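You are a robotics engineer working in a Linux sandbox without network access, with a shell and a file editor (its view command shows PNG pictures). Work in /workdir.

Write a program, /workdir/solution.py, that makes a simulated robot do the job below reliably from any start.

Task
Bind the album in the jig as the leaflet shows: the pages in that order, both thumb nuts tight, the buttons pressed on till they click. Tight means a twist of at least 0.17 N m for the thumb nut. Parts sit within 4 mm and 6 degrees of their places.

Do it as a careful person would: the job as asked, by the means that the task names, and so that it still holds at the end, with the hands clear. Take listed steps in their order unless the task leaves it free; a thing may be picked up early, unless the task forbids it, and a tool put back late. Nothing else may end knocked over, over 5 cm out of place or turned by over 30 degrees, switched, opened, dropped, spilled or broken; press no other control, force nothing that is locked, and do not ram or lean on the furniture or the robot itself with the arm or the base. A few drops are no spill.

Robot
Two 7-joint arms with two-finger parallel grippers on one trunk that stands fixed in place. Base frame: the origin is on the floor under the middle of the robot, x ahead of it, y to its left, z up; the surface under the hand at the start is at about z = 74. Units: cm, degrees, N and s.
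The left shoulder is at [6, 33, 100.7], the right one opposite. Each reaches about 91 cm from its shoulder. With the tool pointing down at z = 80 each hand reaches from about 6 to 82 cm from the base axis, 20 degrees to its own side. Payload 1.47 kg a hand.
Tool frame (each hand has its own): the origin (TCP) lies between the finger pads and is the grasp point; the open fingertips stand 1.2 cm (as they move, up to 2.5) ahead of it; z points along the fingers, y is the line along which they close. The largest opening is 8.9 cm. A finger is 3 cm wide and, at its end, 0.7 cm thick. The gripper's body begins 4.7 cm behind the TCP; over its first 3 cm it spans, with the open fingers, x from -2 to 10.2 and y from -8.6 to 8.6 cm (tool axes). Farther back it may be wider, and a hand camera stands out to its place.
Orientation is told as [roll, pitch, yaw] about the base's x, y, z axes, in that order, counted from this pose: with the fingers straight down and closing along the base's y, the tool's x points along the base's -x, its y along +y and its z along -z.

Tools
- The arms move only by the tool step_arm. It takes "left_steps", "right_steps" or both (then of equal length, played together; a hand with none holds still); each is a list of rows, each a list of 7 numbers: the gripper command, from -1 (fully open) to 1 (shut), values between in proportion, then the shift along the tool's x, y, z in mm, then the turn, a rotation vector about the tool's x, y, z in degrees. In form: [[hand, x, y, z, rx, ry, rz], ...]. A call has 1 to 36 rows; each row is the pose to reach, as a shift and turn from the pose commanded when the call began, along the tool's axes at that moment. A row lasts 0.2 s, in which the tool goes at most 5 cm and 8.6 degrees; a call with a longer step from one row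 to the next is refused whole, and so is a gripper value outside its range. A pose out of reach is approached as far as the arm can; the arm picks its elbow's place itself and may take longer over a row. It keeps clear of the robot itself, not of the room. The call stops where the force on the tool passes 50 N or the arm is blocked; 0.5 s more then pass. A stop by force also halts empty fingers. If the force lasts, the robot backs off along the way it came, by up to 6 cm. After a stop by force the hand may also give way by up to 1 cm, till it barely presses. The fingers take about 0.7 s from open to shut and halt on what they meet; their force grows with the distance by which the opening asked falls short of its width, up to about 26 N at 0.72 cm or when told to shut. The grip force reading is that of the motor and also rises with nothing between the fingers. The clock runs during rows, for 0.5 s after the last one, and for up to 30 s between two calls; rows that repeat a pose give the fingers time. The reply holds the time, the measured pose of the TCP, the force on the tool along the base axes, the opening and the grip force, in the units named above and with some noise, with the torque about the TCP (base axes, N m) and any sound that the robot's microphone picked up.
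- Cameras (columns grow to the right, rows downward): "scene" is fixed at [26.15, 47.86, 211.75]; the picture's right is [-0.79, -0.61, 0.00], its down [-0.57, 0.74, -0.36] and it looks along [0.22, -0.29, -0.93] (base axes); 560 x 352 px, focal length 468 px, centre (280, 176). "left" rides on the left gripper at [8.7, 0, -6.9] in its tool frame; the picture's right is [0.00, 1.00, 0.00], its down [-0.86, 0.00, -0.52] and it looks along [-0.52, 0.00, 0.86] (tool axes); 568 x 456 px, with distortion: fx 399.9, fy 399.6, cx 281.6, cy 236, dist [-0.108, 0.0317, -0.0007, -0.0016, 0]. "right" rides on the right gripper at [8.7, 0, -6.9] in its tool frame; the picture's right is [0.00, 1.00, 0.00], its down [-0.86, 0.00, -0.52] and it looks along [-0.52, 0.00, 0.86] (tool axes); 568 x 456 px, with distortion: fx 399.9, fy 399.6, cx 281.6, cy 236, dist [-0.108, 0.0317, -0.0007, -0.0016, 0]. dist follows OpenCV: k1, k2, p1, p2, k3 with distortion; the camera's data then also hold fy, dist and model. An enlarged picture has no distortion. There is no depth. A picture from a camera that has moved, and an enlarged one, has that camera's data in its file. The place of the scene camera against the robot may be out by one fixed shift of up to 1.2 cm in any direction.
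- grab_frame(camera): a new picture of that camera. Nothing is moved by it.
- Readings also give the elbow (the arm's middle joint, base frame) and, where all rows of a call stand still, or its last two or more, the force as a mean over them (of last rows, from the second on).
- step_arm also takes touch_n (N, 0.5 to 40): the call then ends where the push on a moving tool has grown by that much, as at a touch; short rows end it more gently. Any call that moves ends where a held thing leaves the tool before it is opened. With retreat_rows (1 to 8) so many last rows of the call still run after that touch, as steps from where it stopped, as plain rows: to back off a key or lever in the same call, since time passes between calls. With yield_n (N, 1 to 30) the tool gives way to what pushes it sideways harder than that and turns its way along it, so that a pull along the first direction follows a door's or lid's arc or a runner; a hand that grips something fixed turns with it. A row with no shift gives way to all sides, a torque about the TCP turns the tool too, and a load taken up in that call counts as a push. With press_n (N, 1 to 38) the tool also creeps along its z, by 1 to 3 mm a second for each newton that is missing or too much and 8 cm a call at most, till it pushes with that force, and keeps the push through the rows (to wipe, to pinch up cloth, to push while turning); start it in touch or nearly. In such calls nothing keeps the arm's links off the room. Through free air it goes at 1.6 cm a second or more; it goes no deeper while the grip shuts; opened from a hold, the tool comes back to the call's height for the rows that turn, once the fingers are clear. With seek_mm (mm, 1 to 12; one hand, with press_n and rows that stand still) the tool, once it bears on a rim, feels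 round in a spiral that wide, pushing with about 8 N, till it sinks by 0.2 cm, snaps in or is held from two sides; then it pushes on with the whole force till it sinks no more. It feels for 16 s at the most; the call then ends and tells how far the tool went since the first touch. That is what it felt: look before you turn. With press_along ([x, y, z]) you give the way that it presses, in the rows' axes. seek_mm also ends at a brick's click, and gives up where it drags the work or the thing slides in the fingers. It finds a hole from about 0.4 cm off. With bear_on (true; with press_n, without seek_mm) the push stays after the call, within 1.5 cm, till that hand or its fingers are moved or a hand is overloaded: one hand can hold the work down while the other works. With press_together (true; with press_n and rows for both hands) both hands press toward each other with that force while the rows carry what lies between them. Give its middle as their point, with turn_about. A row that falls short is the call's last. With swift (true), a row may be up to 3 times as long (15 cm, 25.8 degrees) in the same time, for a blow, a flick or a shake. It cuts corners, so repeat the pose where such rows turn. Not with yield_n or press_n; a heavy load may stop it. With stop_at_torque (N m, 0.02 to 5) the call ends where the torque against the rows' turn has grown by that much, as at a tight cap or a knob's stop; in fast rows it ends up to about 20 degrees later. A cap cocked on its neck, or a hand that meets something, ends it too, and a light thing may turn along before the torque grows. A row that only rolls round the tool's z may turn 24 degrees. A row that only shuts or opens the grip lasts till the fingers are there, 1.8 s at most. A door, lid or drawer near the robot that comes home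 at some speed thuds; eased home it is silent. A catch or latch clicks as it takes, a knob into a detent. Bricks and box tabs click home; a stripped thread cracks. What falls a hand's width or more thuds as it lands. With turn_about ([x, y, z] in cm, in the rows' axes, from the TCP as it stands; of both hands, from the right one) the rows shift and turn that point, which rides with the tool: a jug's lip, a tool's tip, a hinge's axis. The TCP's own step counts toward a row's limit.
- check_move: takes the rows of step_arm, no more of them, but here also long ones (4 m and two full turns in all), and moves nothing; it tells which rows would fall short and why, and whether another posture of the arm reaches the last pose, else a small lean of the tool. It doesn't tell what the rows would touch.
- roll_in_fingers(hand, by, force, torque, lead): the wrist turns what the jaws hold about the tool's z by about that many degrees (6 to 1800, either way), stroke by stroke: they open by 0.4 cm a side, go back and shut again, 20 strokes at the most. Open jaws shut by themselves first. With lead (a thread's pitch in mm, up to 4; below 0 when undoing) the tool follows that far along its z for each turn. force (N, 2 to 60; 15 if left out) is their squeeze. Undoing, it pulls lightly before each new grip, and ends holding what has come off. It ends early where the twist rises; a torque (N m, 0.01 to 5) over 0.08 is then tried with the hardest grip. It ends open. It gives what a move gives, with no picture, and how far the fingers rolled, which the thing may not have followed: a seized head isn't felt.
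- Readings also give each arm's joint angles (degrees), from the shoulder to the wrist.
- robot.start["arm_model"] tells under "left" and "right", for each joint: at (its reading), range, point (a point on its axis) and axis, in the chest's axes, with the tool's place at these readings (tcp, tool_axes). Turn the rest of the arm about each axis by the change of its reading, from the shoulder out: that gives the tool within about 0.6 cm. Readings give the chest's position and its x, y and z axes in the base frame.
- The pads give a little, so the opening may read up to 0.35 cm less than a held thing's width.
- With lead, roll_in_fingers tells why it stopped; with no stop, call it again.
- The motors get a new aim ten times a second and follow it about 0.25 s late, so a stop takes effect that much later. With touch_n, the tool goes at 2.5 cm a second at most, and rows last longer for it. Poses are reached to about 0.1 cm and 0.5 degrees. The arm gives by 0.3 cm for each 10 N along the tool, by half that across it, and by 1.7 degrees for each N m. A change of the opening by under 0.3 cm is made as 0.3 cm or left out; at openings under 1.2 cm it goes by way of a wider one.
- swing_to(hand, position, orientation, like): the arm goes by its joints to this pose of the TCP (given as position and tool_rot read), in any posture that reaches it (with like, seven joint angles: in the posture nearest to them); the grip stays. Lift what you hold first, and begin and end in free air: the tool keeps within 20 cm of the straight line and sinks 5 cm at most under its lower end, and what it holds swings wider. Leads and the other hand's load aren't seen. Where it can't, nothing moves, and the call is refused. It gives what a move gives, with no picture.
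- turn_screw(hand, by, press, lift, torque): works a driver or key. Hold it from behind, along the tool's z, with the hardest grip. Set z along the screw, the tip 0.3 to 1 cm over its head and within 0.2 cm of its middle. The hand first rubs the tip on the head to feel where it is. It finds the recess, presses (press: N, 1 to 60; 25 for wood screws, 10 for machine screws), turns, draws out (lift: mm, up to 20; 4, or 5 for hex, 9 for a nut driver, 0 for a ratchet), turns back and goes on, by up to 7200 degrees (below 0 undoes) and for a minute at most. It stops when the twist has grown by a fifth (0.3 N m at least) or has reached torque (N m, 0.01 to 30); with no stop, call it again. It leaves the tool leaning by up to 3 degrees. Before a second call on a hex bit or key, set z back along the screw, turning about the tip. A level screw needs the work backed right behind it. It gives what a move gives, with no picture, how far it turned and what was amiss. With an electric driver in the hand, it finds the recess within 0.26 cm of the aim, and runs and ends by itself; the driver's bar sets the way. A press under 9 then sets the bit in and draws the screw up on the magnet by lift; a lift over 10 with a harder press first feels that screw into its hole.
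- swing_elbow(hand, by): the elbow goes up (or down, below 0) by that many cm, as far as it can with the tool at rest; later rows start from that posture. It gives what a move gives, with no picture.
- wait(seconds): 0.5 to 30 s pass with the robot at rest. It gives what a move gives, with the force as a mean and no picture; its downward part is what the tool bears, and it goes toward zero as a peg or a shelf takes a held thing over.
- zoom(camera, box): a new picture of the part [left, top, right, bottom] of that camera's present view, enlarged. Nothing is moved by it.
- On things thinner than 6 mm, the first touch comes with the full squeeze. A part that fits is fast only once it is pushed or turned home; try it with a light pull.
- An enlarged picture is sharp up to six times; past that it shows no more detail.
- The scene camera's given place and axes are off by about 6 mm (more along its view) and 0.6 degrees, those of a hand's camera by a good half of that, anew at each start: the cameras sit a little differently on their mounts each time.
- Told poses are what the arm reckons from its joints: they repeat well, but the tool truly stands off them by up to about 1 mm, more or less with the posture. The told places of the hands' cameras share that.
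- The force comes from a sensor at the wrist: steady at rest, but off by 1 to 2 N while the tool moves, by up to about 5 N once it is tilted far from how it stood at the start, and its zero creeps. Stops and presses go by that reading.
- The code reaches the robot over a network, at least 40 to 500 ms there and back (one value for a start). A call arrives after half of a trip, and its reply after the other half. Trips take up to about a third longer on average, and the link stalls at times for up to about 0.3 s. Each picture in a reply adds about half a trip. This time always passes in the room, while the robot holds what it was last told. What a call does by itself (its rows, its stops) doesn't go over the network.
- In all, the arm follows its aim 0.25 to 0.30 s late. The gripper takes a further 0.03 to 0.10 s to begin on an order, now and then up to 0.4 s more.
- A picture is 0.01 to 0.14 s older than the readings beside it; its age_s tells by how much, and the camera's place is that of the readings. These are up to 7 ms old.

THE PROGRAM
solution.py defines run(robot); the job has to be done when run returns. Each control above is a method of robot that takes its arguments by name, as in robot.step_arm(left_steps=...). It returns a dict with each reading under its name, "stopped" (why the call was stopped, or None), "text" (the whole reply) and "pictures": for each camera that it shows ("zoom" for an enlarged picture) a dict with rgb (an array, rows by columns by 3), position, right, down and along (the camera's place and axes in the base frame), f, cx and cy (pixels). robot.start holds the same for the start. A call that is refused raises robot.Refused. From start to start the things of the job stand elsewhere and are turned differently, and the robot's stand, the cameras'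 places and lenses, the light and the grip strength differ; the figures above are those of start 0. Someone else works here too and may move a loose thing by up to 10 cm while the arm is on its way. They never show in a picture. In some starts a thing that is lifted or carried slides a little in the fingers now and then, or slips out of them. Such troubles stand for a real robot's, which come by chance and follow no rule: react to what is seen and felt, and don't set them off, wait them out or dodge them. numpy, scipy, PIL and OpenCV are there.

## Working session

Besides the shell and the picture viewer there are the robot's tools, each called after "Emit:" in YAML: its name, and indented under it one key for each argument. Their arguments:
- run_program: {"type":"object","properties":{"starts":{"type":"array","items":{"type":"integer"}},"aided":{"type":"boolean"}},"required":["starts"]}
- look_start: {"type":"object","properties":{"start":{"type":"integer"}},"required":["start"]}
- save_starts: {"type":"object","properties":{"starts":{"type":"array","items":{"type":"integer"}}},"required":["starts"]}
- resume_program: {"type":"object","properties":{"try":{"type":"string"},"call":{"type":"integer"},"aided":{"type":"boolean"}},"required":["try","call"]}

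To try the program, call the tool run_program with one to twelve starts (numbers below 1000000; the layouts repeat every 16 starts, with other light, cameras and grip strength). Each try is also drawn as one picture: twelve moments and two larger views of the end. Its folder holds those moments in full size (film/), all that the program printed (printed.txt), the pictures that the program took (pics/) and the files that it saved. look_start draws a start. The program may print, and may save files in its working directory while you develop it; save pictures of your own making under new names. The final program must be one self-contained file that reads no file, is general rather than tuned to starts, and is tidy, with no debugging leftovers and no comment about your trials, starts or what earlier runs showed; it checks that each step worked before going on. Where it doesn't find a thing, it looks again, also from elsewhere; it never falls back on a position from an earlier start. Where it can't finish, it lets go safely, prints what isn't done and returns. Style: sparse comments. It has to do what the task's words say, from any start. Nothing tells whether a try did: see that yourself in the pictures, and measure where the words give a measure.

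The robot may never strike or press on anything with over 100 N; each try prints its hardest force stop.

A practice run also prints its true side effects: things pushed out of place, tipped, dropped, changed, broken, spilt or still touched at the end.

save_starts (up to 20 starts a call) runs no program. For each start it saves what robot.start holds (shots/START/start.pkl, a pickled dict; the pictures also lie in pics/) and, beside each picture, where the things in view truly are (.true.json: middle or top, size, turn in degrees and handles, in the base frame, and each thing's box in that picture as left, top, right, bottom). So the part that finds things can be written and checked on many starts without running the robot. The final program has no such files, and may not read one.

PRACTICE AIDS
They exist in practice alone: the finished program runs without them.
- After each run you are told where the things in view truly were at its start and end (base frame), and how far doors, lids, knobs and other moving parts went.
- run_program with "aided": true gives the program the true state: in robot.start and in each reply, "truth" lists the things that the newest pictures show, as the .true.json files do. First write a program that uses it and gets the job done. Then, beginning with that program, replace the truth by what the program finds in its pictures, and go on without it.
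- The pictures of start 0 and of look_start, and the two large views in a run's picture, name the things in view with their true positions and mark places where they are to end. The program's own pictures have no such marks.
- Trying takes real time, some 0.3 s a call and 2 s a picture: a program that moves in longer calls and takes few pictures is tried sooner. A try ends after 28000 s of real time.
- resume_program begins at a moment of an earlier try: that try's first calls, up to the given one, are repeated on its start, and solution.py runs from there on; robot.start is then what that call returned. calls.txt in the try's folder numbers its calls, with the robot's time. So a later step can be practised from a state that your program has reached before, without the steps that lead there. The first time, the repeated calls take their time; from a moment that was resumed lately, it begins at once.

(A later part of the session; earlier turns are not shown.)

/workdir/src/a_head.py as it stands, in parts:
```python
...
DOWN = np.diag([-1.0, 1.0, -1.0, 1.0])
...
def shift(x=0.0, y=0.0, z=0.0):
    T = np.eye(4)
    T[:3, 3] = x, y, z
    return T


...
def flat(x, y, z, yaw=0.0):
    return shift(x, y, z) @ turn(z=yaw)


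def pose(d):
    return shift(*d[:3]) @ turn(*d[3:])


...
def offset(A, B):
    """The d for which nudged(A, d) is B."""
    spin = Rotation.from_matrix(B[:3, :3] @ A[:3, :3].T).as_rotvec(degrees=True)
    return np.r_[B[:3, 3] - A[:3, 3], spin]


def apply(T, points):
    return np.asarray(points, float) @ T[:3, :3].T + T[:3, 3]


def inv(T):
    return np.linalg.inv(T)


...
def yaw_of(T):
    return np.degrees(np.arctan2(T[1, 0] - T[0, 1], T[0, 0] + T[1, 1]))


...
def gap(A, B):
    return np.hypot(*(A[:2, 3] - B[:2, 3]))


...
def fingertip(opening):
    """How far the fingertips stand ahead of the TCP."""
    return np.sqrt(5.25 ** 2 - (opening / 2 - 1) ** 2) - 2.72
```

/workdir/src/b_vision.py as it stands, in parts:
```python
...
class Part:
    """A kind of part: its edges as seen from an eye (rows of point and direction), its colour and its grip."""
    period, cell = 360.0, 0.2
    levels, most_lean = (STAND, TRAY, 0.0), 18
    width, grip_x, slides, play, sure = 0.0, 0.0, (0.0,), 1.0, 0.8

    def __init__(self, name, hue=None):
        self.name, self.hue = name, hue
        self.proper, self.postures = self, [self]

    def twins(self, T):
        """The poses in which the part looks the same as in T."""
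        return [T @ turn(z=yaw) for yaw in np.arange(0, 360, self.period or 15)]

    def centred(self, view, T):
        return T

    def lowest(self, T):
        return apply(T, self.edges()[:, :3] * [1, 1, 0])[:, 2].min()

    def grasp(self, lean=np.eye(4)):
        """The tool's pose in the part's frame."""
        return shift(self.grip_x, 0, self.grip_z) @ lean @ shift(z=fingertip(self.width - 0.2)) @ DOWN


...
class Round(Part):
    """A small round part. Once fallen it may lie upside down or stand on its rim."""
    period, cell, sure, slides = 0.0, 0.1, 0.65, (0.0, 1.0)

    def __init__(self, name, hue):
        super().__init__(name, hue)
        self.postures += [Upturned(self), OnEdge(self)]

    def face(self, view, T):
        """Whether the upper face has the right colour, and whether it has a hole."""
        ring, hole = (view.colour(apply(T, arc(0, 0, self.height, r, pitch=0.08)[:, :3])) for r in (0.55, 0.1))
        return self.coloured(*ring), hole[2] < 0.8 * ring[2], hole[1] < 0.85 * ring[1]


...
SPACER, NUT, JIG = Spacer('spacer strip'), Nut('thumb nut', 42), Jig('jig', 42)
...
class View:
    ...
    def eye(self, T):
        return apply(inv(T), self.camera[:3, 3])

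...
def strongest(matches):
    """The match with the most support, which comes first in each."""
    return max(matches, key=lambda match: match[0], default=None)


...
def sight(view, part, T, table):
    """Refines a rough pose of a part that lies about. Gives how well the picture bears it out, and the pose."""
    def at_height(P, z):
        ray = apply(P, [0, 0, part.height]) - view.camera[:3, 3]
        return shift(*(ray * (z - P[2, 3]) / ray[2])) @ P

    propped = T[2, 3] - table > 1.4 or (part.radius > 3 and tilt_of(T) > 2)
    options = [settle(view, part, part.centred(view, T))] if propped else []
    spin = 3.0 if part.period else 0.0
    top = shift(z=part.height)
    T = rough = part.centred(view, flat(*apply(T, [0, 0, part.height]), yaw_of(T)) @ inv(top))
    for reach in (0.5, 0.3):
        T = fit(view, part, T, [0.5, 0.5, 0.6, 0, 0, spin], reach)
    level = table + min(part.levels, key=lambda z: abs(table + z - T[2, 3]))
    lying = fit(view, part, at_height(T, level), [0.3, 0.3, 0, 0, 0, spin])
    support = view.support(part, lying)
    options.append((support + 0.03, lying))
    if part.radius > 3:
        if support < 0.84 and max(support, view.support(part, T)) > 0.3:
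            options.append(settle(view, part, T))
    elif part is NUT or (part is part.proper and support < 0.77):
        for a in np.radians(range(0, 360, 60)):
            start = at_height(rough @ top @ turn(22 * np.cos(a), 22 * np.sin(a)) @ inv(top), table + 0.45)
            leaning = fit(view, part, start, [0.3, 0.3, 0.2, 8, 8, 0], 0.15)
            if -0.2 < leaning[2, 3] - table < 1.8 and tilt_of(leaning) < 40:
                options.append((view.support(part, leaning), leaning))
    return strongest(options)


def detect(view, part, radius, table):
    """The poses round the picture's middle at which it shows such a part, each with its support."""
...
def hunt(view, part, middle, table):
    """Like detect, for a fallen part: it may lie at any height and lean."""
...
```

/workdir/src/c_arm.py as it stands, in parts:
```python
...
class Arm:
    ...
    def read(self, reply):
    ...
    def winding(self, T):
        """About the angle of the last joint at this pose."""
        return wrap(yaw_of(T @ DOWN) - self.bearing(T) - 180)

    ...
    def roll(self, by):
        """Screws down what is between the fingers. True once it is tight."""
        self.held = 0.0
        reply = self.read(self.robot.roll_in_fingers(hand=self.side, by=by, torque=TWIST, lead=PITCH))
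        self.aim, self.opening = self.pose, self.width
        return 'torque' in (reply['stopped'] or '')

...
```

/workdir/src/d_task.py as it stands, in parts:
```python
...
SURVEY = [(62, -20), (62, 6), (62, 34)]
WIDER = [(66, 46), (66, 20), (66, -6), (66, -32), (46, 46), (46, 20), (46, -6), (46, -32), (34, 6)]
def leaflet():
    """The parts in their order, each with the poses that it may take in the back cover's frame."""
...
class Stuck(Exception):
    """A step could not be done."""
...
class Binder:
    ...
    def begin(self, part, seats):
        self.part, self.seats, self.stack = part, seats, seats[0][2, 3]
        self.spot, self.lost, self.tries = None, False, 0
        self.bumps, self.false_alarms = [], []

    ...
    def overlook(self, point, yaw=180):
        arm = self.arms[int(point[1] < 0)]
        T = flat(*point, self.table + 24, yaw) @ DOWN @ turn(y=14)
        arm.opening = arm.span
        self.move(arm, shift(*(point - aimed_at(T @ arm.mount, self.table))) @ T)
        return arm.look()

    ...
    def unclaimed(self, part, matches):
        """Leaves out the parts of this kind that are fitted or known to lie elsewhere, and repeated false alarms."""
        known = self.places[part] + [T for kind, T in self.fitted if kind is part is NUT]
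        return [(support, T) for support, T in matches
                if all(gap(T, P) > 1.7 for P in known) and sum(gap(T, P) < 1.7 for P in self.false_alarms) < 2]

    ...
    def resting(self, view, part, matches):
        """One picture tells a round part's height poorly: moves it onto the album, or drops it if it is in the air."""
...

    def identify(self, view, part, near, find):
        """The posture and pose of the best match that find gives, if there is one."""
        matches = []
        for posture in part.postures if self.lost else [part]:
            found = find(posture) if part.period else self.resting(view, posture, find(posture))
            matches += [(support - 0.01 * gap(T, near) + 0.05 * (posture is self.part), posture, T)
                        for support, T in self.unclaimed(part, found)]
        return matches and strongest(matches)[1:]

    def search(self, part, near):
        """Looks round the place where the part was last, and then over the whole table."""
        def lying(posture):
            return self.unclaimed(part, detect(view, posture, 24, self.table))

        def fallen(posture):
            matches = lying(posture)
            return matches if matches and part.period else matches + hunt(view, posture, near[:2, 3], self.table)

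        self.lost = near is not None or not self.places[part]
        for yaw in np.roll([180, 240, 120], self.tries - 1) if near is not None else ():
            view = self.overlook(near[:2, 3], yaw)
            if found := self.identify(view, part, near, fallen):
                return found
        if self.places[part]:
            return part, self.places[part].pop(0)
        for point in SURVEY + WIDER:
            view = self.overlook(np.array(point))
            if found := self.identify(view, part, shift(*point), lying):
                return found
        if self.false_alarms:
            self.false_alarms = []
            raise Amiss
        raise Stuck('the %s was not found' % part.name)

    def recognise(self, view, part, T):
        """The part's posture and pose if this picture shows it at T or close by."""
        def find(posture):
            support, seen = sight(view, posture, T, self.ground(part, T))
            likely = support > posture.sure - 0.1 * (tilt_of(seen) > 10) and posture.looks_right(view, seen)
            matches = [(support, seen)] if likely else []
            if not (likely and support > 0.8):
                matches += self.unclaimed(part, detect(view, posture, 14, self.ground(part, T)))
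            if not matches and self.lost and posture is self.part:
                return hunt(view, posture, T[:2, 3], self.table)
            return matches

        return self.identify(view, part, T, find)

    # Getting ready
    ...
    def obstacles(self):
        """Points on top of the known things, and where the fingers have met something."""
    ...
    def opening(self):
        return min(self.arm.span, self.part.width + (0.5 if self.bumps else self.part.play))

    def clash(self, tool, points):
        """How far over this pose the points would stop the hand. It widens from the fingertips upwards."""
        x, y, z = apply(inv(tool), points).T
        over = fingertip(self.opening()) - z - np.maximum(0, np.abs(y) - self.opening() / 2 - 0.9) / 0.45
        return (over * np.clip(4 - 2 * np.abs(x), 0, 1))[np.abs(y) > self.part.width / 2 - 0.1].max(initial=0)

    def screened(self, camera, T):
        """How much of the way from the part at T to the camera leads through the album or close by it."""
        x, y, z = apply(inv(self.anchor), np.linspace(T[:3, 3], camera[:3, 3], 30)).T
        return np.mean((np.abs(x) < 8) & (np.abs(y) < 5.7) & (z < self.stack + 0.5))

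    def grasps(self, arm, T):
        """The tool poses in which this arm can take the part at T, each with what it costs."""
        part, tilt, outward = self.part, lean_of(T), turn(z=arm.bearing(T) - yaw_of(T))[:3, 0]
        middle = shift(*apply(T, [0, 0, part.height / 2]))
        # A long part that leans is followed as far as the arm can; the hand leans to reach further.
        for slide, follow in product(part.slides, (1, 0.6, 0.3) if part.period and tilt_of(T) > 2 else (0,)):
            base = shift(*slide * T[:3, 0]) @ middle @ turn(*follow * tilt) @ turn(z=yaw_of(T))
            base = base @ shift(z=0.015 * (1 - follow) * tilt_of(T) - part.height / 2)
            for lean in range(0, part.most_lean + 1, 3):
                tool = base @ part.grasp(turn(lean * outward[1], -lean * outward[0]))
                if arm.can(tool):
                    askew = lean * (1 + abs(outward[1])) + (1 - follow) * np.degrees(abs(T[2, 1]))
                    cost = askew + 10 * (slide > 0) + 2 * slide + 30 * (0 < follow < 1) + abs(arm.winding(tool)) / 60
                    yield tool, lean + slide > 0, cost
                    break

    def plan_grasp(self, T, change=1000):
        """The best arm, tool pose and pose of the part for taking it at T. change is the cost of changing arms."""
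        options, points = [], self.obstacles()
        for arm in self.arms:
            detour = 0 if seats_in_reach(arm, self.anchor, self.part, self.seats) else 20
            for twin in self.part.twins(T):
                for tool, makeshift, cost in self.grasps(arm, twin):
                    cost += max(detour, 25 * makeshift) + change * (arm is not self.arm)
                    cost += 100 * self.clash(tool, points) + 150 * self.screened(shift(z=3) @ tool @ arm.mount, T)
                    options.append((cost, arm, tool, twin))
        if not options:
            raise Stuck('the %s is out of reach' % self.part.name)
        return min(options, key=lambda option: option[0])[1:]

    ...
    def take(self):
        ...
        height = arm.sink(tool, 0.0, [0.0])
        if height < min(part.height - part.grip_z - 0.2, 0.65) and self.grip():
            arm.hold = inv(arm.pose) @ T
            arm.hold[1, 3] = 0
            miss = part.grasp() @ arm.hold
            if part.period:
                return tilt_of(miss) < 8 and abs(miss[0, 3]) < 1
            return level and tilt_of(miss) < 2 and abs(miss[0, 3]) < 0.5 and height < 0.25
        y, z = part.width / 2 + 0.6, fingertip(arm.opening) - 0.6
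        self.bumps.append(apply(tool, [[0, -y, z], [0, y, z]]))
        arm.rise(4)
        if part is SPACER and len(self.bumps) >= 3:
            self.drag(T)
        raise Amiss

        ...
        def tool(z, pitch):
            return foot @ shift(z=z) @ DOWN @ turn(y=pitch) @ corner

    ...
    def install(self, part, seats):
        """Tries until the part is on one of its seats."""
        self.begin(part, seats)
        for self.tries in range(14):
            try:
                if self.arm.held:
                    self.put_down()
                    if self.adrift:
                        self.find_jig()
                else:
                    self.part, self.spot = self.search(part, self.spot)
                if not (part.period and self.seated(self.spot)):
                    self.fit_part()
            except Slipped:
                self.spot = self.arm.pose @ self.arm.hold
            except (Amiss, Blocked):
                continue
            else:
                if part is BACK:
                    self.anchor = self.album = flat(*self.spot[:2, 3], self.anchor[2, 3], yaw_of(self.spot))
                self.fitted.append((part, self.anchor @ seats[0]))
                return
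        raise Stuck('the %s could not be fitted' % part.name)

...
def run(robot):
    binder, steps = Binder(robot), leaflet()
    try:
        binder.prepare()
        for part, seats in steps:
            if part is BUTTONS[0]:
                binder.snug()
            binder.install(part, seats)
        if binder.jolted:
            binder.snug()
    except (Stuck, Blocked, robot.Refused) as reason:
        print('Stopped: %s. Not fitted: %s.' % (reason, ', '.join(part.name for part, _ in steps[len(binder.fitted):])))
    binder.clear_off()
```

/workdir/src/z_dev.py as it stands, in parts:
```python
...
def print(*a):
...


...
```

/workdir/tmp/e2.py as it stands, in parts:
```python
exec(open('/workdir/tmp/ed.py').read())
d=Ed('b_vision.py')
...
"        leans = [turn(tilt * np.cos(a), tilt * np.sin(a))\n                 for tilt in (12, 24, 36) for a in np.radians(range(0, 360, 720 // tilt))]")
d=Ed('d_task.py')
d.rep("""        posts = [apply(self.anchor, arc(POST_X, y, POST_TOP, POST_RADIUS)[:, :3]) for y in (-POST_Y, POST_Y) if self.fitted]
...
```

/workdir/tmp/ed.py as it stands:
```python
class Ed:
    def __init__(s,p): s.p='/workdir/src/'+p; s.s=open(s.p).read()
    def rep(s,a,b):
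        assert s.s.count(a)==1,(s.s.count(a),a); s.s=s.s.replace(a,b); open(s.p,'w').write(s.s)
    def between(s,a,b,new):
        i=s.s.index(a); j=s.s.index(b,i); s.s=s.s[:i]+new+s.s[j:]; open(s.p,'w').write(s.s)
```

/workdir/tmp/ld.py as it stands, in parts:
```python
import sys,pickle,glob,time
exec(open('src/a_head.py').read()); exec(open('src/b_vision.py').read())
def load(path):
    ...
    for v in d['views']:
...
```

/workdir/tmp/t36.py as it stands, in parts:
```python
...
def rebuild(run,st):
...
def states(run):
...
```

View /workdir/tmp/a1.png

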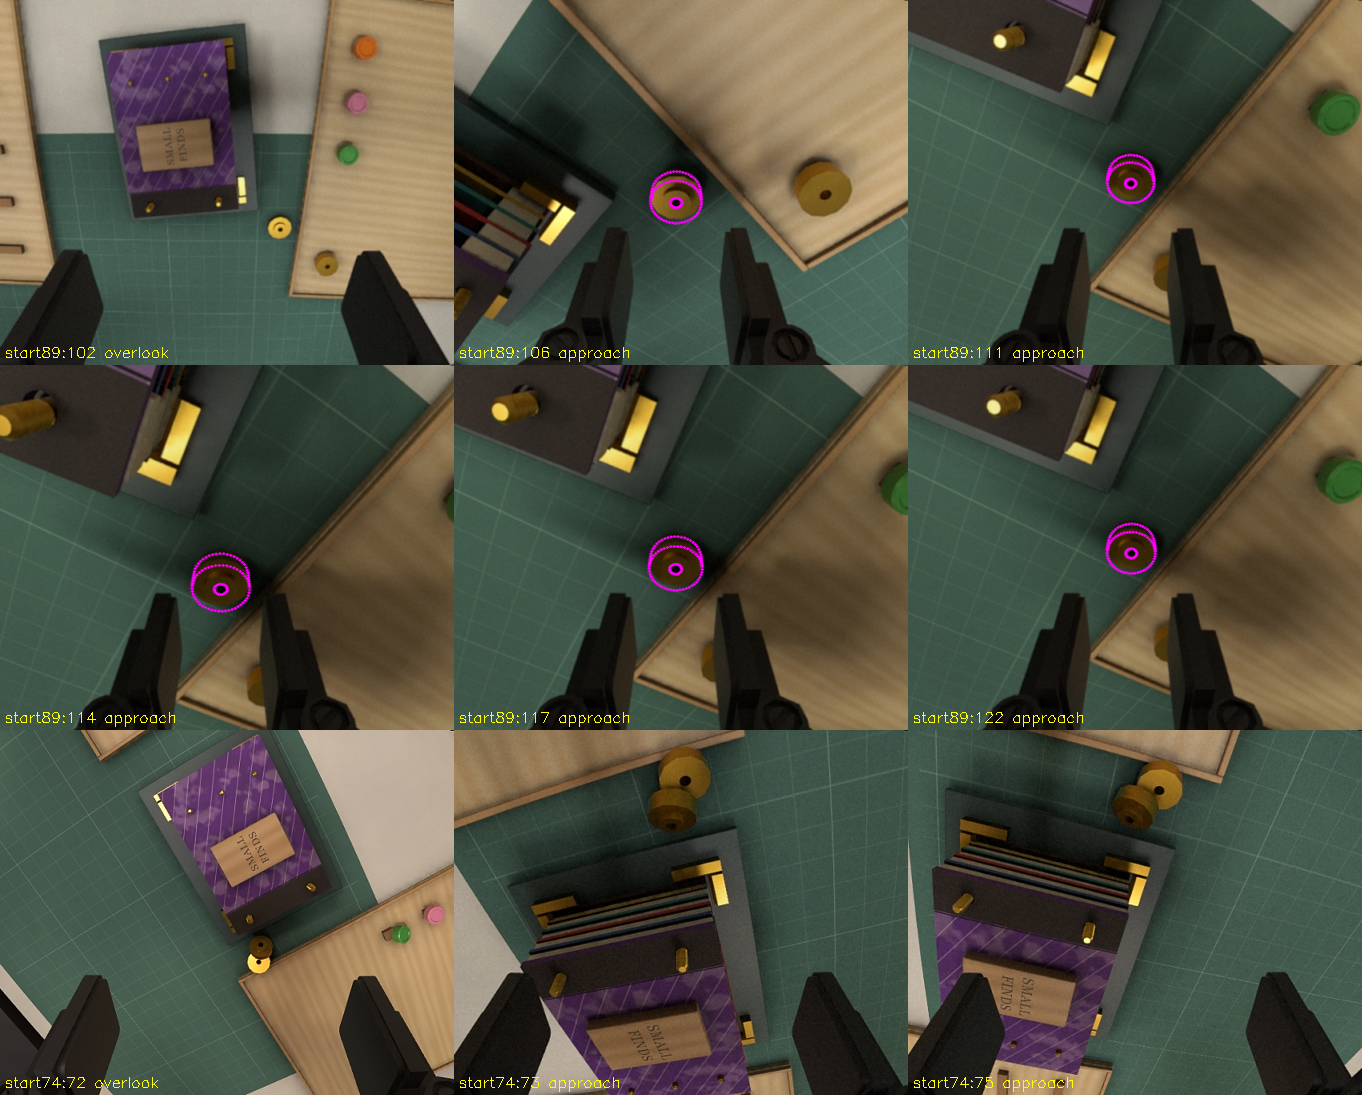

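```bash
cd /workdir && python3 - <<'E'
exec(open('/workdir/tmp/ed.py').read())
d=Ed('d_task.py')
d.between('''    def identify(self, view, part, near, find):''','''    def recognise(self, view, part, T):''','''    def identify(self, view, part, near, find):
        """The matches that find gives, each as score, posture and pose."""
        matches = []
        for posture in part.postures if self.lost else [part]:
            found = find(view, posture) if part.period else self.resting(view, posture, find(view, posture))
            matches += [(support - 0.01 * gap(T, near) + 0.05 * (posture is self.part), posture, T)
                        for support, T in self.unclaimed(part, found)]
        return matches

    def scan(self, part, outlooks, find):
        """The posture and pose of the best match from these outlooks, if any. A clear one ends the scan."""
        matches = []
        for point, yaw in outlooks:
            matches += self.identify(self.overlook(np.array(point), yaw), part, shift(*point), find)
            if matches and strongest(matches)[0] > part.clear:
                break
        return matches and strongest(matches)[1:]

    def search(self, part, near):
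        """Looks round the place where the part was last, and then over the whole table."""
        def lying(view, posture):
            return self.unclaimed(part, detect(view, posture, 24, self.table))

        def fallen(view, posture):
            matches = lying(view, posture)
            return matches if matches and part.period else matches + hunt(view, posture, near[:2, 3], self.table)

        self.lost = near is not None or not self.places[part]
        if near is not None:
            if found := self.scan(part, product([near[:2, 3]], np.roll([180, 240, 120], self.tries - 1)), fallen):
                return found
        if self.places[part]:
            return part, self.places[part].pop(0)
        if found := self.scan(part, product(SURVEY + WIDER, [180]), lying):
            return found
        if self.false_alarms:
            self.false_alarms = []
            raise Amiss
        raise Stuck('the %s was not found' % part.name)

''')
d.rep('''        def find(posture):
            support, seen = sight(''','''        def find(view, posture):
            support, seen = sight(''')
d.rep('''        return self.identify(view, part, T, find)
''','''        matches = self.identify(view, part, T, find)
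        return matches and strongest(matches)[1:]
''')
d.rep('''cost = askew + 10 * (slide > 0) + 2 * slide + 30 * (0 < follow < 1) + abs(arm.winding(tool)) / 60
                    yield tool, lean + slide > 0, cost
''','''cost = askew + 10 * bool(slide) + 2 * abs(slide) + 30 * (0 < follow < 1)
                    yield tool, bool(lean or slide), cost + abs(arm.winding(tool)) / 60
''')
d.rep('''            raise Stuck('the %s is out of reach' % self.part.name)
''','''            self.false_alarms.append(T)
            raise Amiss
''')
d.rep('''fingertip(arm.opening) - 0.6
''','''fingertip(arm.opening) - 0.6 * (1 + len(self.bumps))
''')
d.rep('''            except (Amiss, Blocked):
                continue''','''            except (Amiss, Blocked, self.robot.Refused):
                continue''')
d.rep('''    except (Stuck, Blocked, robot.Refused) as reason:''','''    except Exception as reason:''')
v=Ed('b_vision.py')
v.rep('''    period, cell, sure, slides = 0.0, 0.1, 0.65, (0.0, 1.0)
''','''    period, cell, sure, clear, slides = 0.0, 0.1, 0.65, 0.78, (0.0, 1.0, -1.0)
''')
v.rep('''    width, grip_x, slides, play, sure = 0.0, 0.0, (0.0,), 1.0, 0.8
''','''    width, grip_x, slides, play = 0.0, 0.0, (0.0,), 1.0
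    # The support from which a match counts, and the score from which no better one is looked for.
    sure, clear = 0.8, 0.0
''')
E
cat tmp/par.sh tmp/t33.py tmp/t36.py tmp/t38.py tmp/ld.py; nproc
```

```text
#!/bin/sh
cd /workdir; export OMP_NUM_THREADS=1 OPENBLAS_NUM_THREADS=1
python3 $1 0 2 $2 $3 > tmp/o1.txt 2>&1 & python3 $1 1 2 $2 $3 > tmp/o2.txt 2>&1; wait; cat tmp/o1.txt tmp/o2.txt
import sys
exec(open('tmp/t31.py').read().split("if __name__")[0])
D=pickle.load(open('tmp/fallen.pkl','rb')); rng=np.random.default_rng(0)
for d in D[int(sys.argv[1])::int(sys.argv[2])]:
    t=d['t']; part=P[t['name'].split()[0]]; v=d['v']; C=np.array(t['centre'])
    view=View(v['pic'],v['tool'],v['mount'],v['width']); b=binder(d['table'],d['run'],part)
    px=view.project(C)
    if not(10<px[0]<558 and 10<px[1]<446) or np.hypot(*(C[:2]-v['tool'][:2,3]))>12: continue
    want='OnEdge' if 60<t['tilt']<120 else 'Upturned' if t['tilt']>120 else type(part).__name__
    b.places[part]=[shift(*o['centre']) for o in v['truth'] if o['name']==t['name'] and o is not t and o['centre']!=t['centre']]
    T=flat(*(C[:2]+rng.uniform(-.3,.3,2)),C[2]-0.6); t0=time.time(); seen={}
    ident=b.identify
    def spy(view,part,near,find):
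        def f(p):
            m=find(p); seen[type(p).__name__[:2]]=[round(float(s),2) for s,Q in sorted(m,key=lambda m:-m[0]) if gap(Q,shift(*C))<1.5][:1]; return m
        return ident(view,part,near,f)
    b.identify=spy; b.part=[p for p in part.postures if type(p).__name__==want][0] if not v["tag"].startswith("over") else part
    if v['tag'].startswith('overlook'):
        b.overlook=lambda *a:view
        class Done(Exception): pass
        SURVEY=WIDER=[]
        try: r=b.search(part,shift(*(C[:2]+rng.uniform(-3,3,2)),74))
        except Stuck: r=None
    else: r=b.recognise(view,part,T)
    want='OnEdge' if 60<t['tilt']<120 else 'Upturned' if t['tilt']>120 else type(part).__name__
    e=r and apply(r[1],[0,0,r[0].height*.5])-C
    ok=bool(r) and type(r[0]).__name__==want and np.hypot(*e[:2])<.4
    if not ok: print('ok ' if ok else 'BAD',d['run'][4:],d['i'],v['tag'][:4],t['name'][:5],t['tilt'],'->',r and (type(r[0]).__name__,np.round(e,1).tolist(),round(tilt_of(r[1])),round(yaw_of(r[1]))),seen,'%.0fs'%(time.time()-t0))
import sys
exec(open('tmp/t31.py').read().split("if __name__")[0])
def rebuild(run,st):
    class R: start=pickle.load(open('shots/%d/start.pkl'%(int(run.split('start')[1].split('_')[0])%16),'rb'))
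    b=Binder(R); b.table,b.album,b.anchor=st['table'],np.array(st['album']),np.array(st.get('anchor',st['album']))
    b.arm=b.arms[st['side']=='right']
    b.fitted=[(s[0],np.array(T)) for s,T in zip(leaflet(),st['fitted'])]
    b.places={p:[np.array(T) for T in st['places'][p.name]] for p in [JIG,SPACER,NUT]+SHEETS+BUTTONS}
    return b
def states(run):
    return [eval(l[l.index('{'):]) for l in open(f'runs/{run}/log.txt') if l.startswith('## STATE')]
if __name__=='__main__':
  runs=sorted(glob.glob('runs/022_*')+glob.glob('runs/021_*')+glob.glob('runs/019_*'))
  for run in [r[5:] for r in runs][int(sys.argv[1])::2]:
    out=[]; tmax=0
    for st in states(run):
        try: b=rebuild(run,st)
        except Exception as e: out.append(repr(e)); break
        part,seats=leaflet()[st['step']]; b.begin(part,seats)
        if not b.places[part]: out.append('%d:none'%st['step']); continue
        T=b.places[part].pop(0); t0=time.time()
        arm,tool,tw=b.plan_grasp(T,0.5); c=b.clash(tool,b.obstacles()); m=offset(np.eye(4),inv(tw@part.grasp())@tool); tmax=max(tmax,time.time()-t0)
        if c>0 or np.abs(m).max()>0.5 or not seats_in_reach(arm,b.anchor,part,seats): out.append('%d%s %s clash %.2f %s tilt %.0f'%(st['step'],part.name[:4],arm.side[0],c,np.round(m,1).tolist(),tilt_of(T)))
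    print(run,'%.1fs'%tmax,*out,sep=' | ')
import sys
exec(open('tmp/t36.py').read().split("if __name__=='__main__':\n  runs")[0])
CASES=[('64',12,0,(53.9,13.4,74.2,0),[77]),('67',14,2,(64.4,0,74.8,41),[]),('72',13,2,(53.8,-3,74,62),[92,93]),('71',14,0,(57.9,3.5,80.1,0),[95,96,97,98,99,100,102,103,105,106]),('75',13,0,(55.4,3.5,80.2,0),[93,94,97,98]),('70',13,0,(68.5,6,80.2,0),[108,109,111,112,115])]
for r,step,k,p,views in CASES[int(sys.argv[1])::2]:
    run='030_start'+r; b=rebuild(run,states(run)[step]); part,seats=leaflet()[step]; b.begin(part,seats); b.places[part][:1]=[]; b.lost=True; b.tries=1; b.part=part.postures[k]
    T=flat(*p); arm,tool,tw=b.plan_grasp(T,0.5); m=offset(np.eye(4),inv(tw@b.part.grasp())@tool)
    print(r,arm.side,'yaw %.0f'%yaw_of(tool@DOWN),'clash %.2f'%b.clash(tool,b.obstacles()),'screened %.2f'%b.screened(shift(z=3)@tool@arm.mount,T),np.round(m,1),'in album',np.round(apply(inv(b.anchor),T[:3,3]),1))
    V=pickle.load(open(f'runs/{run}/data.pkl','rb'))['views']
    for i in views:
        d=V[i]; view=View(d['pic'],d['tool'],d['mount'],d['width']); f=b.recognise(view,part,T@shift(.2,-.2,.1))
        print('   ',i,f and (type(f[0]).__name__,np.round(f[1][:3,3]-T[:3,3],1).tolist(),round(tilt_of(f[1])),round(view.support(*f),2)))
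import sys,pickle,glob,time
exec(open('src/a_head.py').read()); exec(open('src/b_vision.py').read())
def load(path):
    d=pickle.load(open(path,'rb')); V=[]
    for v in d['views']:
        w=View(v['pic'],v['tool'],v['mount'],v['width']); w.tag=v['tag']; w.side=v['side']; w.raw=v; V.append(w)
    return V,d['truth']
def overlay(view,items,scale=2,crop=None):
    im=cv2.resize(view.rgb.astype(np.uint8)[:,:,::-1],None,fx=scale,fy=scale,interpolation=cv2.INTER_CUBIC)
    allp=[]
    for part,T in items:
        px=view.project(apply(T,part.edges(view.eye(T))[:,:3])); ok=view.sample(view.free,px)>0
        for p in (px[ok]+.5)*scale-.5: cv2.circle(im,(int(p[0]*16),int(p[1]*16)),14,(255,0,255),-1,cv2.LINE_AA,4)
        allp.append(px[ok])
    if crop:
        c=(np.vstack(allp).mean(0)*scale).astype(int); im=cv2.getRectSubPix(im,crop,(float(c[0]),float(c[1])))
    return im
def tile(ims,cols,path):
    H=max(i.shape[0] for i in ims);W=max(i.shape[1] for i in ims); rows=(len(ims)+cols-1)//cols
    M=np.zeros((rows*H,cols*W,3),np.uint8)
    for k,i in enumerate(ims): M[k//cols*H:k//cols*H+i.shape[0],k%cols*W:k%cols*W+i.shape[1]]=i
    cv2.imwrite(path,M)
2
```

```bash
cd /workdir && grep -l "fallen.pkl" tmp/*.py; cat tmp/t32.py 2>/dev/null; cat tmp/t31.py; python3 -c "
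import pickle,collections
D=pickle.load(open('tmp/fallen.pkl','rb'));print(len(D),collections.Counter(d['run'][:3] for d in D))"
```

```text
tmp/t32.py
tmp/t33.py
tmp/t34.py
tmp/t35.py
import sys
src=open('tmp/t31.py').read().split("if __name__")[0]; exec(src)
CASES={'022_start48':[77,78,79],'022_start49':[63,64,65,66],'022_start58':[73,74,75],'022_start51':[88],'022_start52':[82,69,80],'022_start61':[79,80,81],'022_start60':[110,111]}
out=[]
for run in list(CASES)+['028_start2','028_start8','028_start12']:
    D=pickle.load(open(f'runs/{run}/data.pkl','rb'))['views']
    idx=CASES.get(run) or [i for i,d in enumerate(D) if d['tag'].startswith('_run')]
    table=float([l for l in open(f'runs/{run}/log.txt') if l.startswith('## < feel_table')][-1].split()[-1].strip('()').split(',')[-1])
    for i in idx:
        d=D[i]
        c=[t for t in d['truth'] or [] if t['name'].split()[0] in P and t['name'].split()[-1] in('nut','button') or 'nut' in t['name']]
        cam=d['tool']@d['mount']; aim=aimed_at(cam,74.5)
        c=[t for t in c if t['tilt']>3 or t['centre'][2]>76.2] or c
        if not c: print(run,i,'none'); continue
        t=min(c,key=lambda t:np.hypot(*(np.array(t['centre'][:2])-d['tool'][:2,3])))
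        out.append(dict(run=run,i=i,v=d,table=table,t=t)); print(run,i,d['tag'],t['name'],t['centre'],t['tilt'],t['size'],'h %.1f'%(d['tool'][2,3]-74),'off %.1f'%np.hypot(*(np.array(t['centre'][:2])-d['tool'][:2,3])))
pickle.dump(out,open('tmp/fallen.pkl','wb'))
# recognise() with all postures on stored close views of round parts, against the truth
import sys
exec(open('tmp/ld.py').read()); exec(open('src/c_arm.py').read()); exec(open('src/d_task.py').read())
def anchor_of(run):
    l=[l for l in open(f"runs/{run}/log.txt") if l.startswith("## < find_jig")][-1]; v=[float(x) for x in re.findall(r"-?[0-9.]+",l[13:])]; return flat(*v[:4])
def binder(table,run,part,tries=1):
    b=Binder.__new__(Binder); b.table=table; b.places={p:[] for p in [JIG,SPACER,NUT]+SHEETS+BUTTONS}; b.fitted=[]; b.tries=tries; b.lost=True; b.false_alarms=[]; b.part=part; b.stack=5.3; b.anchor=anchor_of(run); return b
P={p.name.split()[0]:p for p in BUTTONS+[NUT]}
def truthof(v,kind):
    c=[t for t in v['truth'] or [] if t['name'].startswith(kind)]
    return c and min(c,key=lambda t:np.hypot(*(np.array(t['centre'][:2])-v['tool'][:2,3])))
if __name__=='__main__':
    D=pickle.load(open('tmp/nuts.pkl','rb')); rng=np.random.default_rng(0); n=bad=0; t0=time.time()
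    for d in D[int(sys.argv[1])::int(sys.argv[2])]:
        part=P[d['kind']]; v=d['v']; t=truthof(v,d['kind'])
        if not t: continue
        C=np.array(t['centre'])
        if np.hypot(*(C[:2]-v['tool'][:2,3]))>6: continue
        view=View(v['pic'],v['tool'],v['mount'],v['width']); b=binder(d["table"],d["run"],part)
        T=flat(*(C[:2]+rng.uniform(-.3,.3,2)),C[2]-part.height/2+rng.uniform(-.2,.2))
        r=b.recognise(view,part,T); n+=1
        if r: e=apply(r[1],[0,0,r[0].height*.55])-C
        if not r or r[0] is not part or np.hypot(*e[:2])>.3:
            bad+=1; print(d['run'],d['i'],d['kind'],'tilt',t['tilt'],t['size'],'->',r and (type(r[0]).__name__,round(view.support(*r),2),np.round(e,2).tolist(),round(tilt_of(r[1]))), 'own %.2f'%sight(view,part,T,d['table'])[0])
    print(n,bad,time.time()-t0)
46 Counter({'028': 27, '022': 19})
```

```bash
cd /workdir && cat > tmp/t39.py <<'E'
# approach views of fallen round parts in runs 030/031
import sys
exec(open('tmp/t31.py').read().split("if __name__")[0])
out=[]
for path in sorted(glob.glob('runs/03[01]_*/data.pkl')):
    run=path.split('/')[1]; D=pickle.load(open(path,'rb'))['views']; last={}
    table=float([l for l in open(f'runs/{run}/log.txt') if l.startswith('## < feel_table')][-1].split()[-1].strip('()').split(',')[-1])
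    for i,d in enumerate(D):
        if not d['tag'].startswith('approach'): continue
        c=[t for t in d['truth'] or [] if t['name'].split()[0] in P and t['name'].split()[-1] in('nut','button') and t['tilt']>30 and np.hypot(*(np.array(t['centre'][:2])-d['tool'][:2,3]))<6]
        for t in c:
            key=(t['name'],tuple(np.round(t['centre'][:2])))
            last[key]=last.get(key,0)+1
            if last[key]<=3: out.append(dict(run=run,i=i,v=d,table=table,t=t))
pickle.dump(out,open('tmp/fallen2.pkl','wb')); import collections; print(len(out),collections.Counter(int(d['t']['tilt']//15*15) for d in out))
E
python3 tmp/t39.py
sed -e "s/D=pickle.load(open('tmp\/fallen.pkl','rb'))/D=pickle.load(open('tmp\/fallen.pkl','rb'))+pickle.load(open('tmp\/fallen2.pkl','rb'))/" -e "s/def f(p):/def f(w,p):/" -e "s/m=find(p)/m=find(w,p)/" -e "s/except Stuck/except (Stuck,Amiss)/" tmp/t33.py > tmp/t40.py; time tmp/par.sh tmp/t40.py
```

```text
80 Counter({180: 44, 90: 13, 150: 13, 135: 8, 30: 2})
BAD start49 66 over thumb 180 -> ('Nut', [0.1, -0.1, 0.1], 0, 0) {'Nu': [0.94], 'Up': [0.95], 'On': []} 10s
BAD start51 88 over thumb 180 -> ('Nut', [0.2, -0.0, 0.0], 0, 0) {'Nu': [0.94], 'Up': [0.95], 'On': []} 8s
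BAD start61 79 over thumb 90 -> ('OnEdge', [-2.6, 15.4, 0.6], 0, 0) {'Nu': [], 'Up': [], 'On': []} 11s
BAD start67 93 appr green 90 -> [] {'Bu': [], 'Up': [], 'On': []} 4s
BAD start72 94 appr orang 90 -> ('OnEdge', [2.0, 3.0, 6.1], 0, 62) {'Bu': [0.65], 'Up': [], 'On': [0.71]} 3s
BAD start79 70 appr thumb 150 -> ('Nut', [-0.1, -0.0, -0.2], 30, 5) {'Nu': [0.91], 'Up': [0.79], 'On': []} 3s
BAD start79 109 appr green 180 -> ('Upturned', [0.0, 0.4, 0.6], 0, 0) {'Bu': [0.78], 'Up': [0.94], 'On': []} 3s
BAD start71 66 appr thumb 153 -> [] {'Nu': [], 'Up': [], 'On': []} 5s
BAD start71 105 appr green 156 -> [] {'Bu': [], 'Up': [], 'On': []} 4s
BAD start74 70 appr thumb 146 -> ('Nut', [0.0, 0.1, -0.1], 32, 5) {'Nu': [0.82], 'Up': [], 'On': []} 4s
BAD start74 73 appr thumb 135 -> [] {'Nu': [], 'Up': [], 'On': []} 5s
BAD start74 87 appr thumb 135 -> [] {'Nu': [], 'Up': [], 'On': []} 5s
BAD start74 150 appr thumb 42 -> [] {'Nu': [0.65], 'Up': [], 'On': []} 4s
BAD start77 106 appr thumb 151 -> ('Nut', [-0.0, -0.5, 0.8], 16, -2) {'Nu': [0.61], 'Up': [], 'On': []} 5s
BAD start49 63 over thumb 180 -> ('Nut', [0.1, -0.1, -0.5], 0, 0) {'Nu': [0.93], 'Up': [0.94], 'On': []} 9s
BAD start58 73 over thumb 180 -> ('Nut', [0.1, -0.1, 0.1], 0, 0) {'Nu': [1.0], 'Up': [0.96], 'On': []} 9s
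BAD start61 80 over thumb 90 -> ('Nut', [0.3, -14.6, 0.4], 0, 0) {'Nu': [], 'Up': [], 'On': []} 12s
BAD start64 78 appr thumb 143 -> [] {'Nu': [], 'Up': [], 'On': []} 4s
BAD start67 91 appr green 90 -> [] {'Bu': [], 'Up': [], 'On': []} 4s
BAD start67 96 appr green 90 -> [] {'Bu': [], 'Up': [], 'On': []} 4s
BAD start72 93 appr orang 90 -> ('OnEdge', [2.0, 3.7, 6.1], 3, 55) {'Bu': [0.59], 'Up': [], 'On': [0.63]} 4s
BAD start79 71 appr thumb 150 -> ('Nut', [-0.1, 0.1, -0.1], 28, 0) {'Nu': [0.97], 'Up': [0.85], 'On': []} 3s
BAD start71 67 appr thumb 153 -> [] {'Nu': [], 'Up': [], 'On': []} 4s
BAD start71 103 appr green 156 -> [] {'Bu': [], 'Up': [], 'On': []} 4s
BAD start71 122 appr green 156 -> [] {'Bu': [], 'Up': [], 'On': []} 4s
BAD start74 71 appr thumb 146 -> ('Nut', [0.1, 0.0, -0.0], 32, -1) {'Nu': [0.97], 'Up': [0.78], 'On': []} 4s
BAD start74 75 appr thumb 135 -> [] {'Nu': [], 'Up': [], 'On': []} 5s
BAD start74 148 appr thumb 42 -> [] {'Nu': [0.64], 'Up': [], 'On': []} 4s
BAD start77 105 appr thumb 151 -> [] {'Nu': [], 'Up': [], 'On': []} 5s
BAD start77 108 appr thumb 151 -> ('Nut', [0.2, 0.1, 0.0], 22, 1) {'Nu': [0.8], 'Up': [0.74], 'On': []} 3s
real	3m53.897s
user	7m7.248s
sys	0m9.296s
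```

```bash
cd /workdir && cat tmp/o1.txt tmp/o2.txt > tmp/before40.txt && python3 - <<'E'
exec(open('/workdir/tmp/ed.py').read())
v=Ed('b_vision.py')
v.rep('''    elif part is NUT or (part is part.proper and support < 0.77):
''','''    elif not part.period and (part.proper is NUT or support < 0.77):
''')
E
time tmp/par.sh tmp/t40.py
```

```text
BAD start49 66 over thumb 180 -> ('Nut', [0.1, -0.1, 0.1], 0, 0) {'Nu': [0.94], 'Up': [0.95], 'On': []} 10s
BAD start51 88 over thumb 180 -> ('Nut', [0.2, -0.0, 0.0], 0, 0) {'Nu': [0.94], 'Up': [0.95], 'On': []} 9s
BAD start61 79 over thumb 90 -> ('OnEdge', [-2.6, 15.4, 0.6], 0, 0) {'Nu': [], 'Up': [], 'On': []} 12s
BAD start67 93 appr green 90 -> [] {'Bu': [], 'Up': [], 'On': []} 5s
BAD start72 94 appr orang 90 -> ('OnEdge', [2.0, 3.0, 6.1], 0, 62) {'Bu': [0.65], 'Up': [], 'On': [0.71]} 4s
BAD start79 109 appr green 180 -> ('Upturned', [0.0, 0.4, 0.6], 0, 0) {'Bu': [0.78], 'Up': [0.94], 'On': []} 3s
BAD start71 66 appr thumb 153 -> [] {'Nu': [], 'Up': [], 'On': []} 5s
BAD start71 105 appr green 156 -> ('Upturned', [0.3, -0.5, -0.6], 37, -4) {'Bu': [], 'Up': [0.6], 'On': []} 4s
BAD start74 73 appr thumb 135 -> [] {'Nu': [], 'Up': [], 'On': []} 6s
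BAD start74 87 appr thumb 135 -> [] {'Nu': [], 'Up': [], 'On': []} 6s
BAD start74 150 appr thumb 42 -> [] {'Nu': [0.65], 'Up': [0.56], 'On': []} 5s
BAD start49 63 over thumb 180 -> ('Nut', [0.1, -0.1, -0.5], 0, 0) {'Nu': [0.93], 'Up': [0.94], 'On': []} 10s
BAD start58 73 over thumb 180 -> ('Nut', [0.1, -0.1, 0.1], 0, 0) {'Nu': [1.0], 'Up': [0.96], 'On': []} 9s
BAD start61 80 over thumb 90 -> ('Nut', [0.3, -14.6, 0.4], 0, 0) {'Nu': [], 'Up': [], 'On': []} 12s
BAD start64 78 appr thumb 143 -> [] {'Nu': [], 'Up': [], 'On': []} 5s
BAD start67 91 appr green 90 -> [] {'Bu': [], 'Up': [], 'On': []} 5s
BAD start67 96 appr green 90 -> [] {'Bu': [], 'Up': [], 'On': []} 5s
BAD start72 93 appr orang 90 -> ('OnEdge', [2.0, 3.7, 6.1], 3, 55) {'Bu': [0.59], 'Up': [], 'On': [0.63]} 5s
BAD start71 67 appr thumb 153 -> [] {'Nu': [], 'Up': [], 'On': []} 5s
BAD start71 103 appr green 156 -> ('Upturned', [0.2, -0.4, -0.5], 24, -4) {'Bu': [], 'Up': [0.56], 'On': []} 4s
BAD start71 122 appr green 156 -> [] {'Bu': [], 'Up': [], 'On': []} 4s
BAD start74 75 appr thumb 135 -> [] {'Nu': [], 'Up': [], 'On': []} 6s
BAD start74 148 appr thumb 42 -> [] {'Nu': [0.64], 'Up': [], 'On': []} 5s
real	4m5.189s
user	7m35.945s
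sys	0m10.407s
```

```bash
cd /workdir && cat > tmp/t41.py <<'E'
import sys
exec(open('tmp/t36.py').read().split("if __name__=='__main__':\n  runs")[0])
for run,step,k,p in [('031_start71',14,1,(56.9,0.3,74.8,0)),('031_start89',11,1,(52.45,-3.75,74.0,0))]:
    b=rebuild(run,states(run)[step]); part,seats=leaflet()[step]; b.begin(part,seats); b.places[part][:1]=[]; b.lost=True; b.tries=1; b.part=part.postures[k]
    T=flat(*p)
    for n in range(7):
        t0=time.time(); arm,tool,tw=b.plan_grasp(T,0.5); b.arm=arm; m=offset(np.eye(4),inv(tw@b.part.grasp())@tool); arm.opening=b.opening()
        print(run,n,arm.side,'yaw %.0f'%yaw_of(tool@DOWN),'clash %.2f'%b.clash(tool,b.obstacles()),'screened %.2f'%b.screened(shift(z=3)@tool@arm.mount,T),np.round(m,1),'%.1fs'%(time.time()-t0))
        y,z=b.part.width/2+.6,fingertip(arm.opening)-0.6*(1+len(b.bumps)); b.bumps.append(apply(tool,[[0,-y,z],[0,y,z]]))
E
python3 tmp/t41.py; tmp/par.sh tmp/t36.py | cut -c1-200
```

```text
031_start71 0 left yaw 90 clash 0.34 screened 0.00 [1. 0. 0. 0. 0. 0.] 0.1s
031_start71 1 left yaw 90 clash 0.62 screened 0.00 [1. 0. 0. 0. 0. 0.] 0.1s
031_start71 2 left yaw 90 clash 1.20 screened 0.00 [1. 0. 0. 0. 0. 0.] 0.1s
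031_start71 3 left yaw 90 clash 1.80 screened 0.00 [1. 0. 0. 0. 0. 0.] 0.1s
031_start71 4 left yaw 90 clash 2.40 screened 0.00 [1. 0. 0. 0. 0. 0.] 0.1s
031_start71 5 left yaw 90 clash 3.00 screened 0.00 [1. 0. 0. 0. 0. 0.] 0.1s
031_start71 6 left yaw 105 clash 3.60 screened 0.00 [ 1. -0. -0.  0.  0. -0.] 0.1s
031_start89 0 right yaw -150 clash -0.00 screened 0.00 [-0.  0.  0.  0.  0. -0.] 0.1s
031_start89 1 left yaw 135 clash -0.00 screened 0.00 [0. 0. 0. 0. 0. 0.] 0.1s
031_start89 2 right yaw -150 clash 0.63 screened 0.00 [-0.  0.  0.  0.  0. -0.] 0.1s
031_start89 3 left yaw 135 clash 1.20 screened 0.00 [0. 0. 0. 0. 0. 0.] 0.1s
031_start89 4 right yaw -150 clash 1.80 screened 0.00 [-0.  0.  0.  0.  0. -0.] 0.1s
031_start89 5 left yaw 135 clash 2.40 screened 0.00 [0. 0. 0. 0. 0. 0.] 0.1s
031_start89 6 right yaw -150 clash 3.00 screened 0.00 [-0.  0.  0.  0.  0. -0.] 0.1s
019_start32 | 0.0s | 1spac l clash -0.00 [-0.0, 0.1, 0.0, 3.0, 0.0, 0.0] tilt 0
019_start34 | 0.1s | 1spac l clash -0.00 [-0.0, 0.1, 0.0, 2.9, 0.6, -0.0] tilt 0 | 9:none
019_start39 | 0.1s | 13oran r clash -0.00 [0.0, -0.0, -0.0, -0.0, -0.0, 0.0] tilt 0
019_start41 | 0.1s | 4:none | 13oran r clash -0.00 [-0.0, -0.0, -0.0, -0.0, 0.0, -0.0] tilt 0
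019_start45 | 0.0s
021_start0 | 0.0s
021_start13 | 0.0s
021_start45 | 0.0s
022_start48 | 0.1s | 3spac l clash -0.00 [-0.0, 0.1, 0.0, 3.0, 0.0, -0.0] tilt 0 | 6red  l clash -0.00 [-0.0, -0.1, 0.0, -2.9, 0.6, -0.0] tilt 0 | 8blue r clash -0.00 [-0.0, 0.0, 0.0, 0.0, 0.0, 0.0] t
022_start50 | 0.0s | 1spac l clash -0.00 [-0.1, 0.3, 0.0, 5.9, 1.2, -0.0] tilt 0
022_start52 | 0.1s | 11thum r clash -0.00 [-1.1, 0.1, -0.1, 2.8, 24.2, 0.0] tilt 24
022_start54 | 0.1s | 2yell r clash -0.00 [-0.0, -0.0, 0.0, -0.0, 0.0, 0.0] tilt 0 | 8blue r clash -0.00 [-0.0, 0.0, 0.0, 0.0, 0.0, -0.0] tilt 0 | 10purp r clash 0.00 [-0.0, -0.0, -0.0, -0.0, 0.0, 0.0]
022_start57 | 0.0s | 0brow l clash -0.00 [-0.0, -0.0, -0.0, -0.5, 0.8, 0.0] tilt 1
022_start60 | 0.1s | 8blue r clash -0.00 [-0.0, -0.0, 0.0, -0.0, 0.0, -0.0] tilt 0 | 10purp r clash -0.00 [-0.0, -0.0, -0.0, -0.0, 0.0, -0.0] tilt 0 | 11thum l clash -0.00 [-0.9, 0.0, -0.1, 0.4, 20.9,
019_start33 | 0.1s | 1spac l clash -0.00 [-0.0, 0.1, 0.0, 3.0, 0.4, 0.0] tilt 0 | 9:none | 13oran r clash -0.00 [-0.1, 0.0, 0.0, 0.1, 3.0, 0.0] tilt 0
019_start37 | 0.1s | 9:none | 11thum r clash -0.00 [-1.1, -0.1, -0.1, -1.8, 23.2, 0.0] tilt 23
019_start40 | 0.1s | 0brow l clash -0.00 [-0.0, -0.0, 0.0, -0.0, 0.0, 0.0] tilt 0 | 4teal l clash 0.00 [-0.0, -0.0, 0.0, -0.0, 0.0, -0.0] tilt 0 | 6red  l clash -0.00 [0.0, -0.0, -0.0, -0.0, -0.0, 0.0
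019_start42 | 0.0s
019_start46 | 0.1s | 1spac l clash -0.00 [-0.0, 0.1, 0.0, 3.0, 0.5, 0.0] tilt 0 | 12thum r clash 0.00 [-1.2, -0.0, -0.1, -0.0, 26.7, 0.0] tilt 27 | 13oran r clash -0.00 [-0.1, 0.0, 0.0, 0.0, 3.0, -0.0
021_start10 | 0.0s
021_start2 | 0.0s
021_start5 | 0.0s
022_start49 | 0.1s | 0brow l clash -0.00 [-0.0, -0.0, -0.0, -0.5, 0.9, -0.0] tilt 1 | 1spac l clash -0.00 [-0.0, 0.1, 0.0, 3.0, 0.4, 0.0] tilt 0
022_start51 | 0.1s | 8blue r clash -0.00 [0.0, -0.0, -0.0, -0.0, -0.0, 0.0] tilt 0 | 10purp r clash 0.00 [0.0, -0.0, 0.0, -0.0, -0.0, 0.0] tilt 0
022_start53 | 0.1s | 9:none | 11thum r clash -0.00 [-1.1, -0.1, -0.1, -1.4, 24.1, -0.0] tilt 24 | 12thum r clash 0.00 [-1.1, 0.1, -0.1, 2.3, 23.7, 0.0] tilt 24
022_start56 | 0.0s | 0brow l clash -0.00 [-0.0, -0.0, 0.0, -0.0, 0.0, 0.0] tilt 0
022_start58 | 0.1s | 9:none | 12thum l clash 0.00 [1.1, 0.1, -0.1, 2.3, -24.9, -0.0] tilt 25
022_start61 | 0.1s | 8blue r clash -0.00 [-0.0, 0.0, 0.0, 0.0, 0.0, 0.0] tilt 0 | 10purp r clash 0.00 [-0.0, -0.0, -0.0, -0.0, 0.0, 0.0] tilt 0 | 12:none
```

```bash
cd /workdir && time tmp/par.sh tmp/t31.py | cut -c1-200
```

```text
018_start20 93 pink tilt 0 [2.0, 1.9, 0.9] -> ('Button', 0.86, [0.35, 0.31, 0.69], 0) own 0.89
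019_start46 64 thumb tilt 0 [2.5, 2.5, 1.3] -> ('Nut', 0.9, [-0.32, -0.06, -0.21], 19) own 0.90
72 2 167.3115553855896
018_start19 87 pink tilt 0 [2.0, 1.9, 0.9] -> ('Button', 0.88, [0.34, -0.32, 0.72], 0) own 0.91
72 1 189.78330516815186
real	3m10.942s
user	5m49.455s
sys	0m7.722s
```

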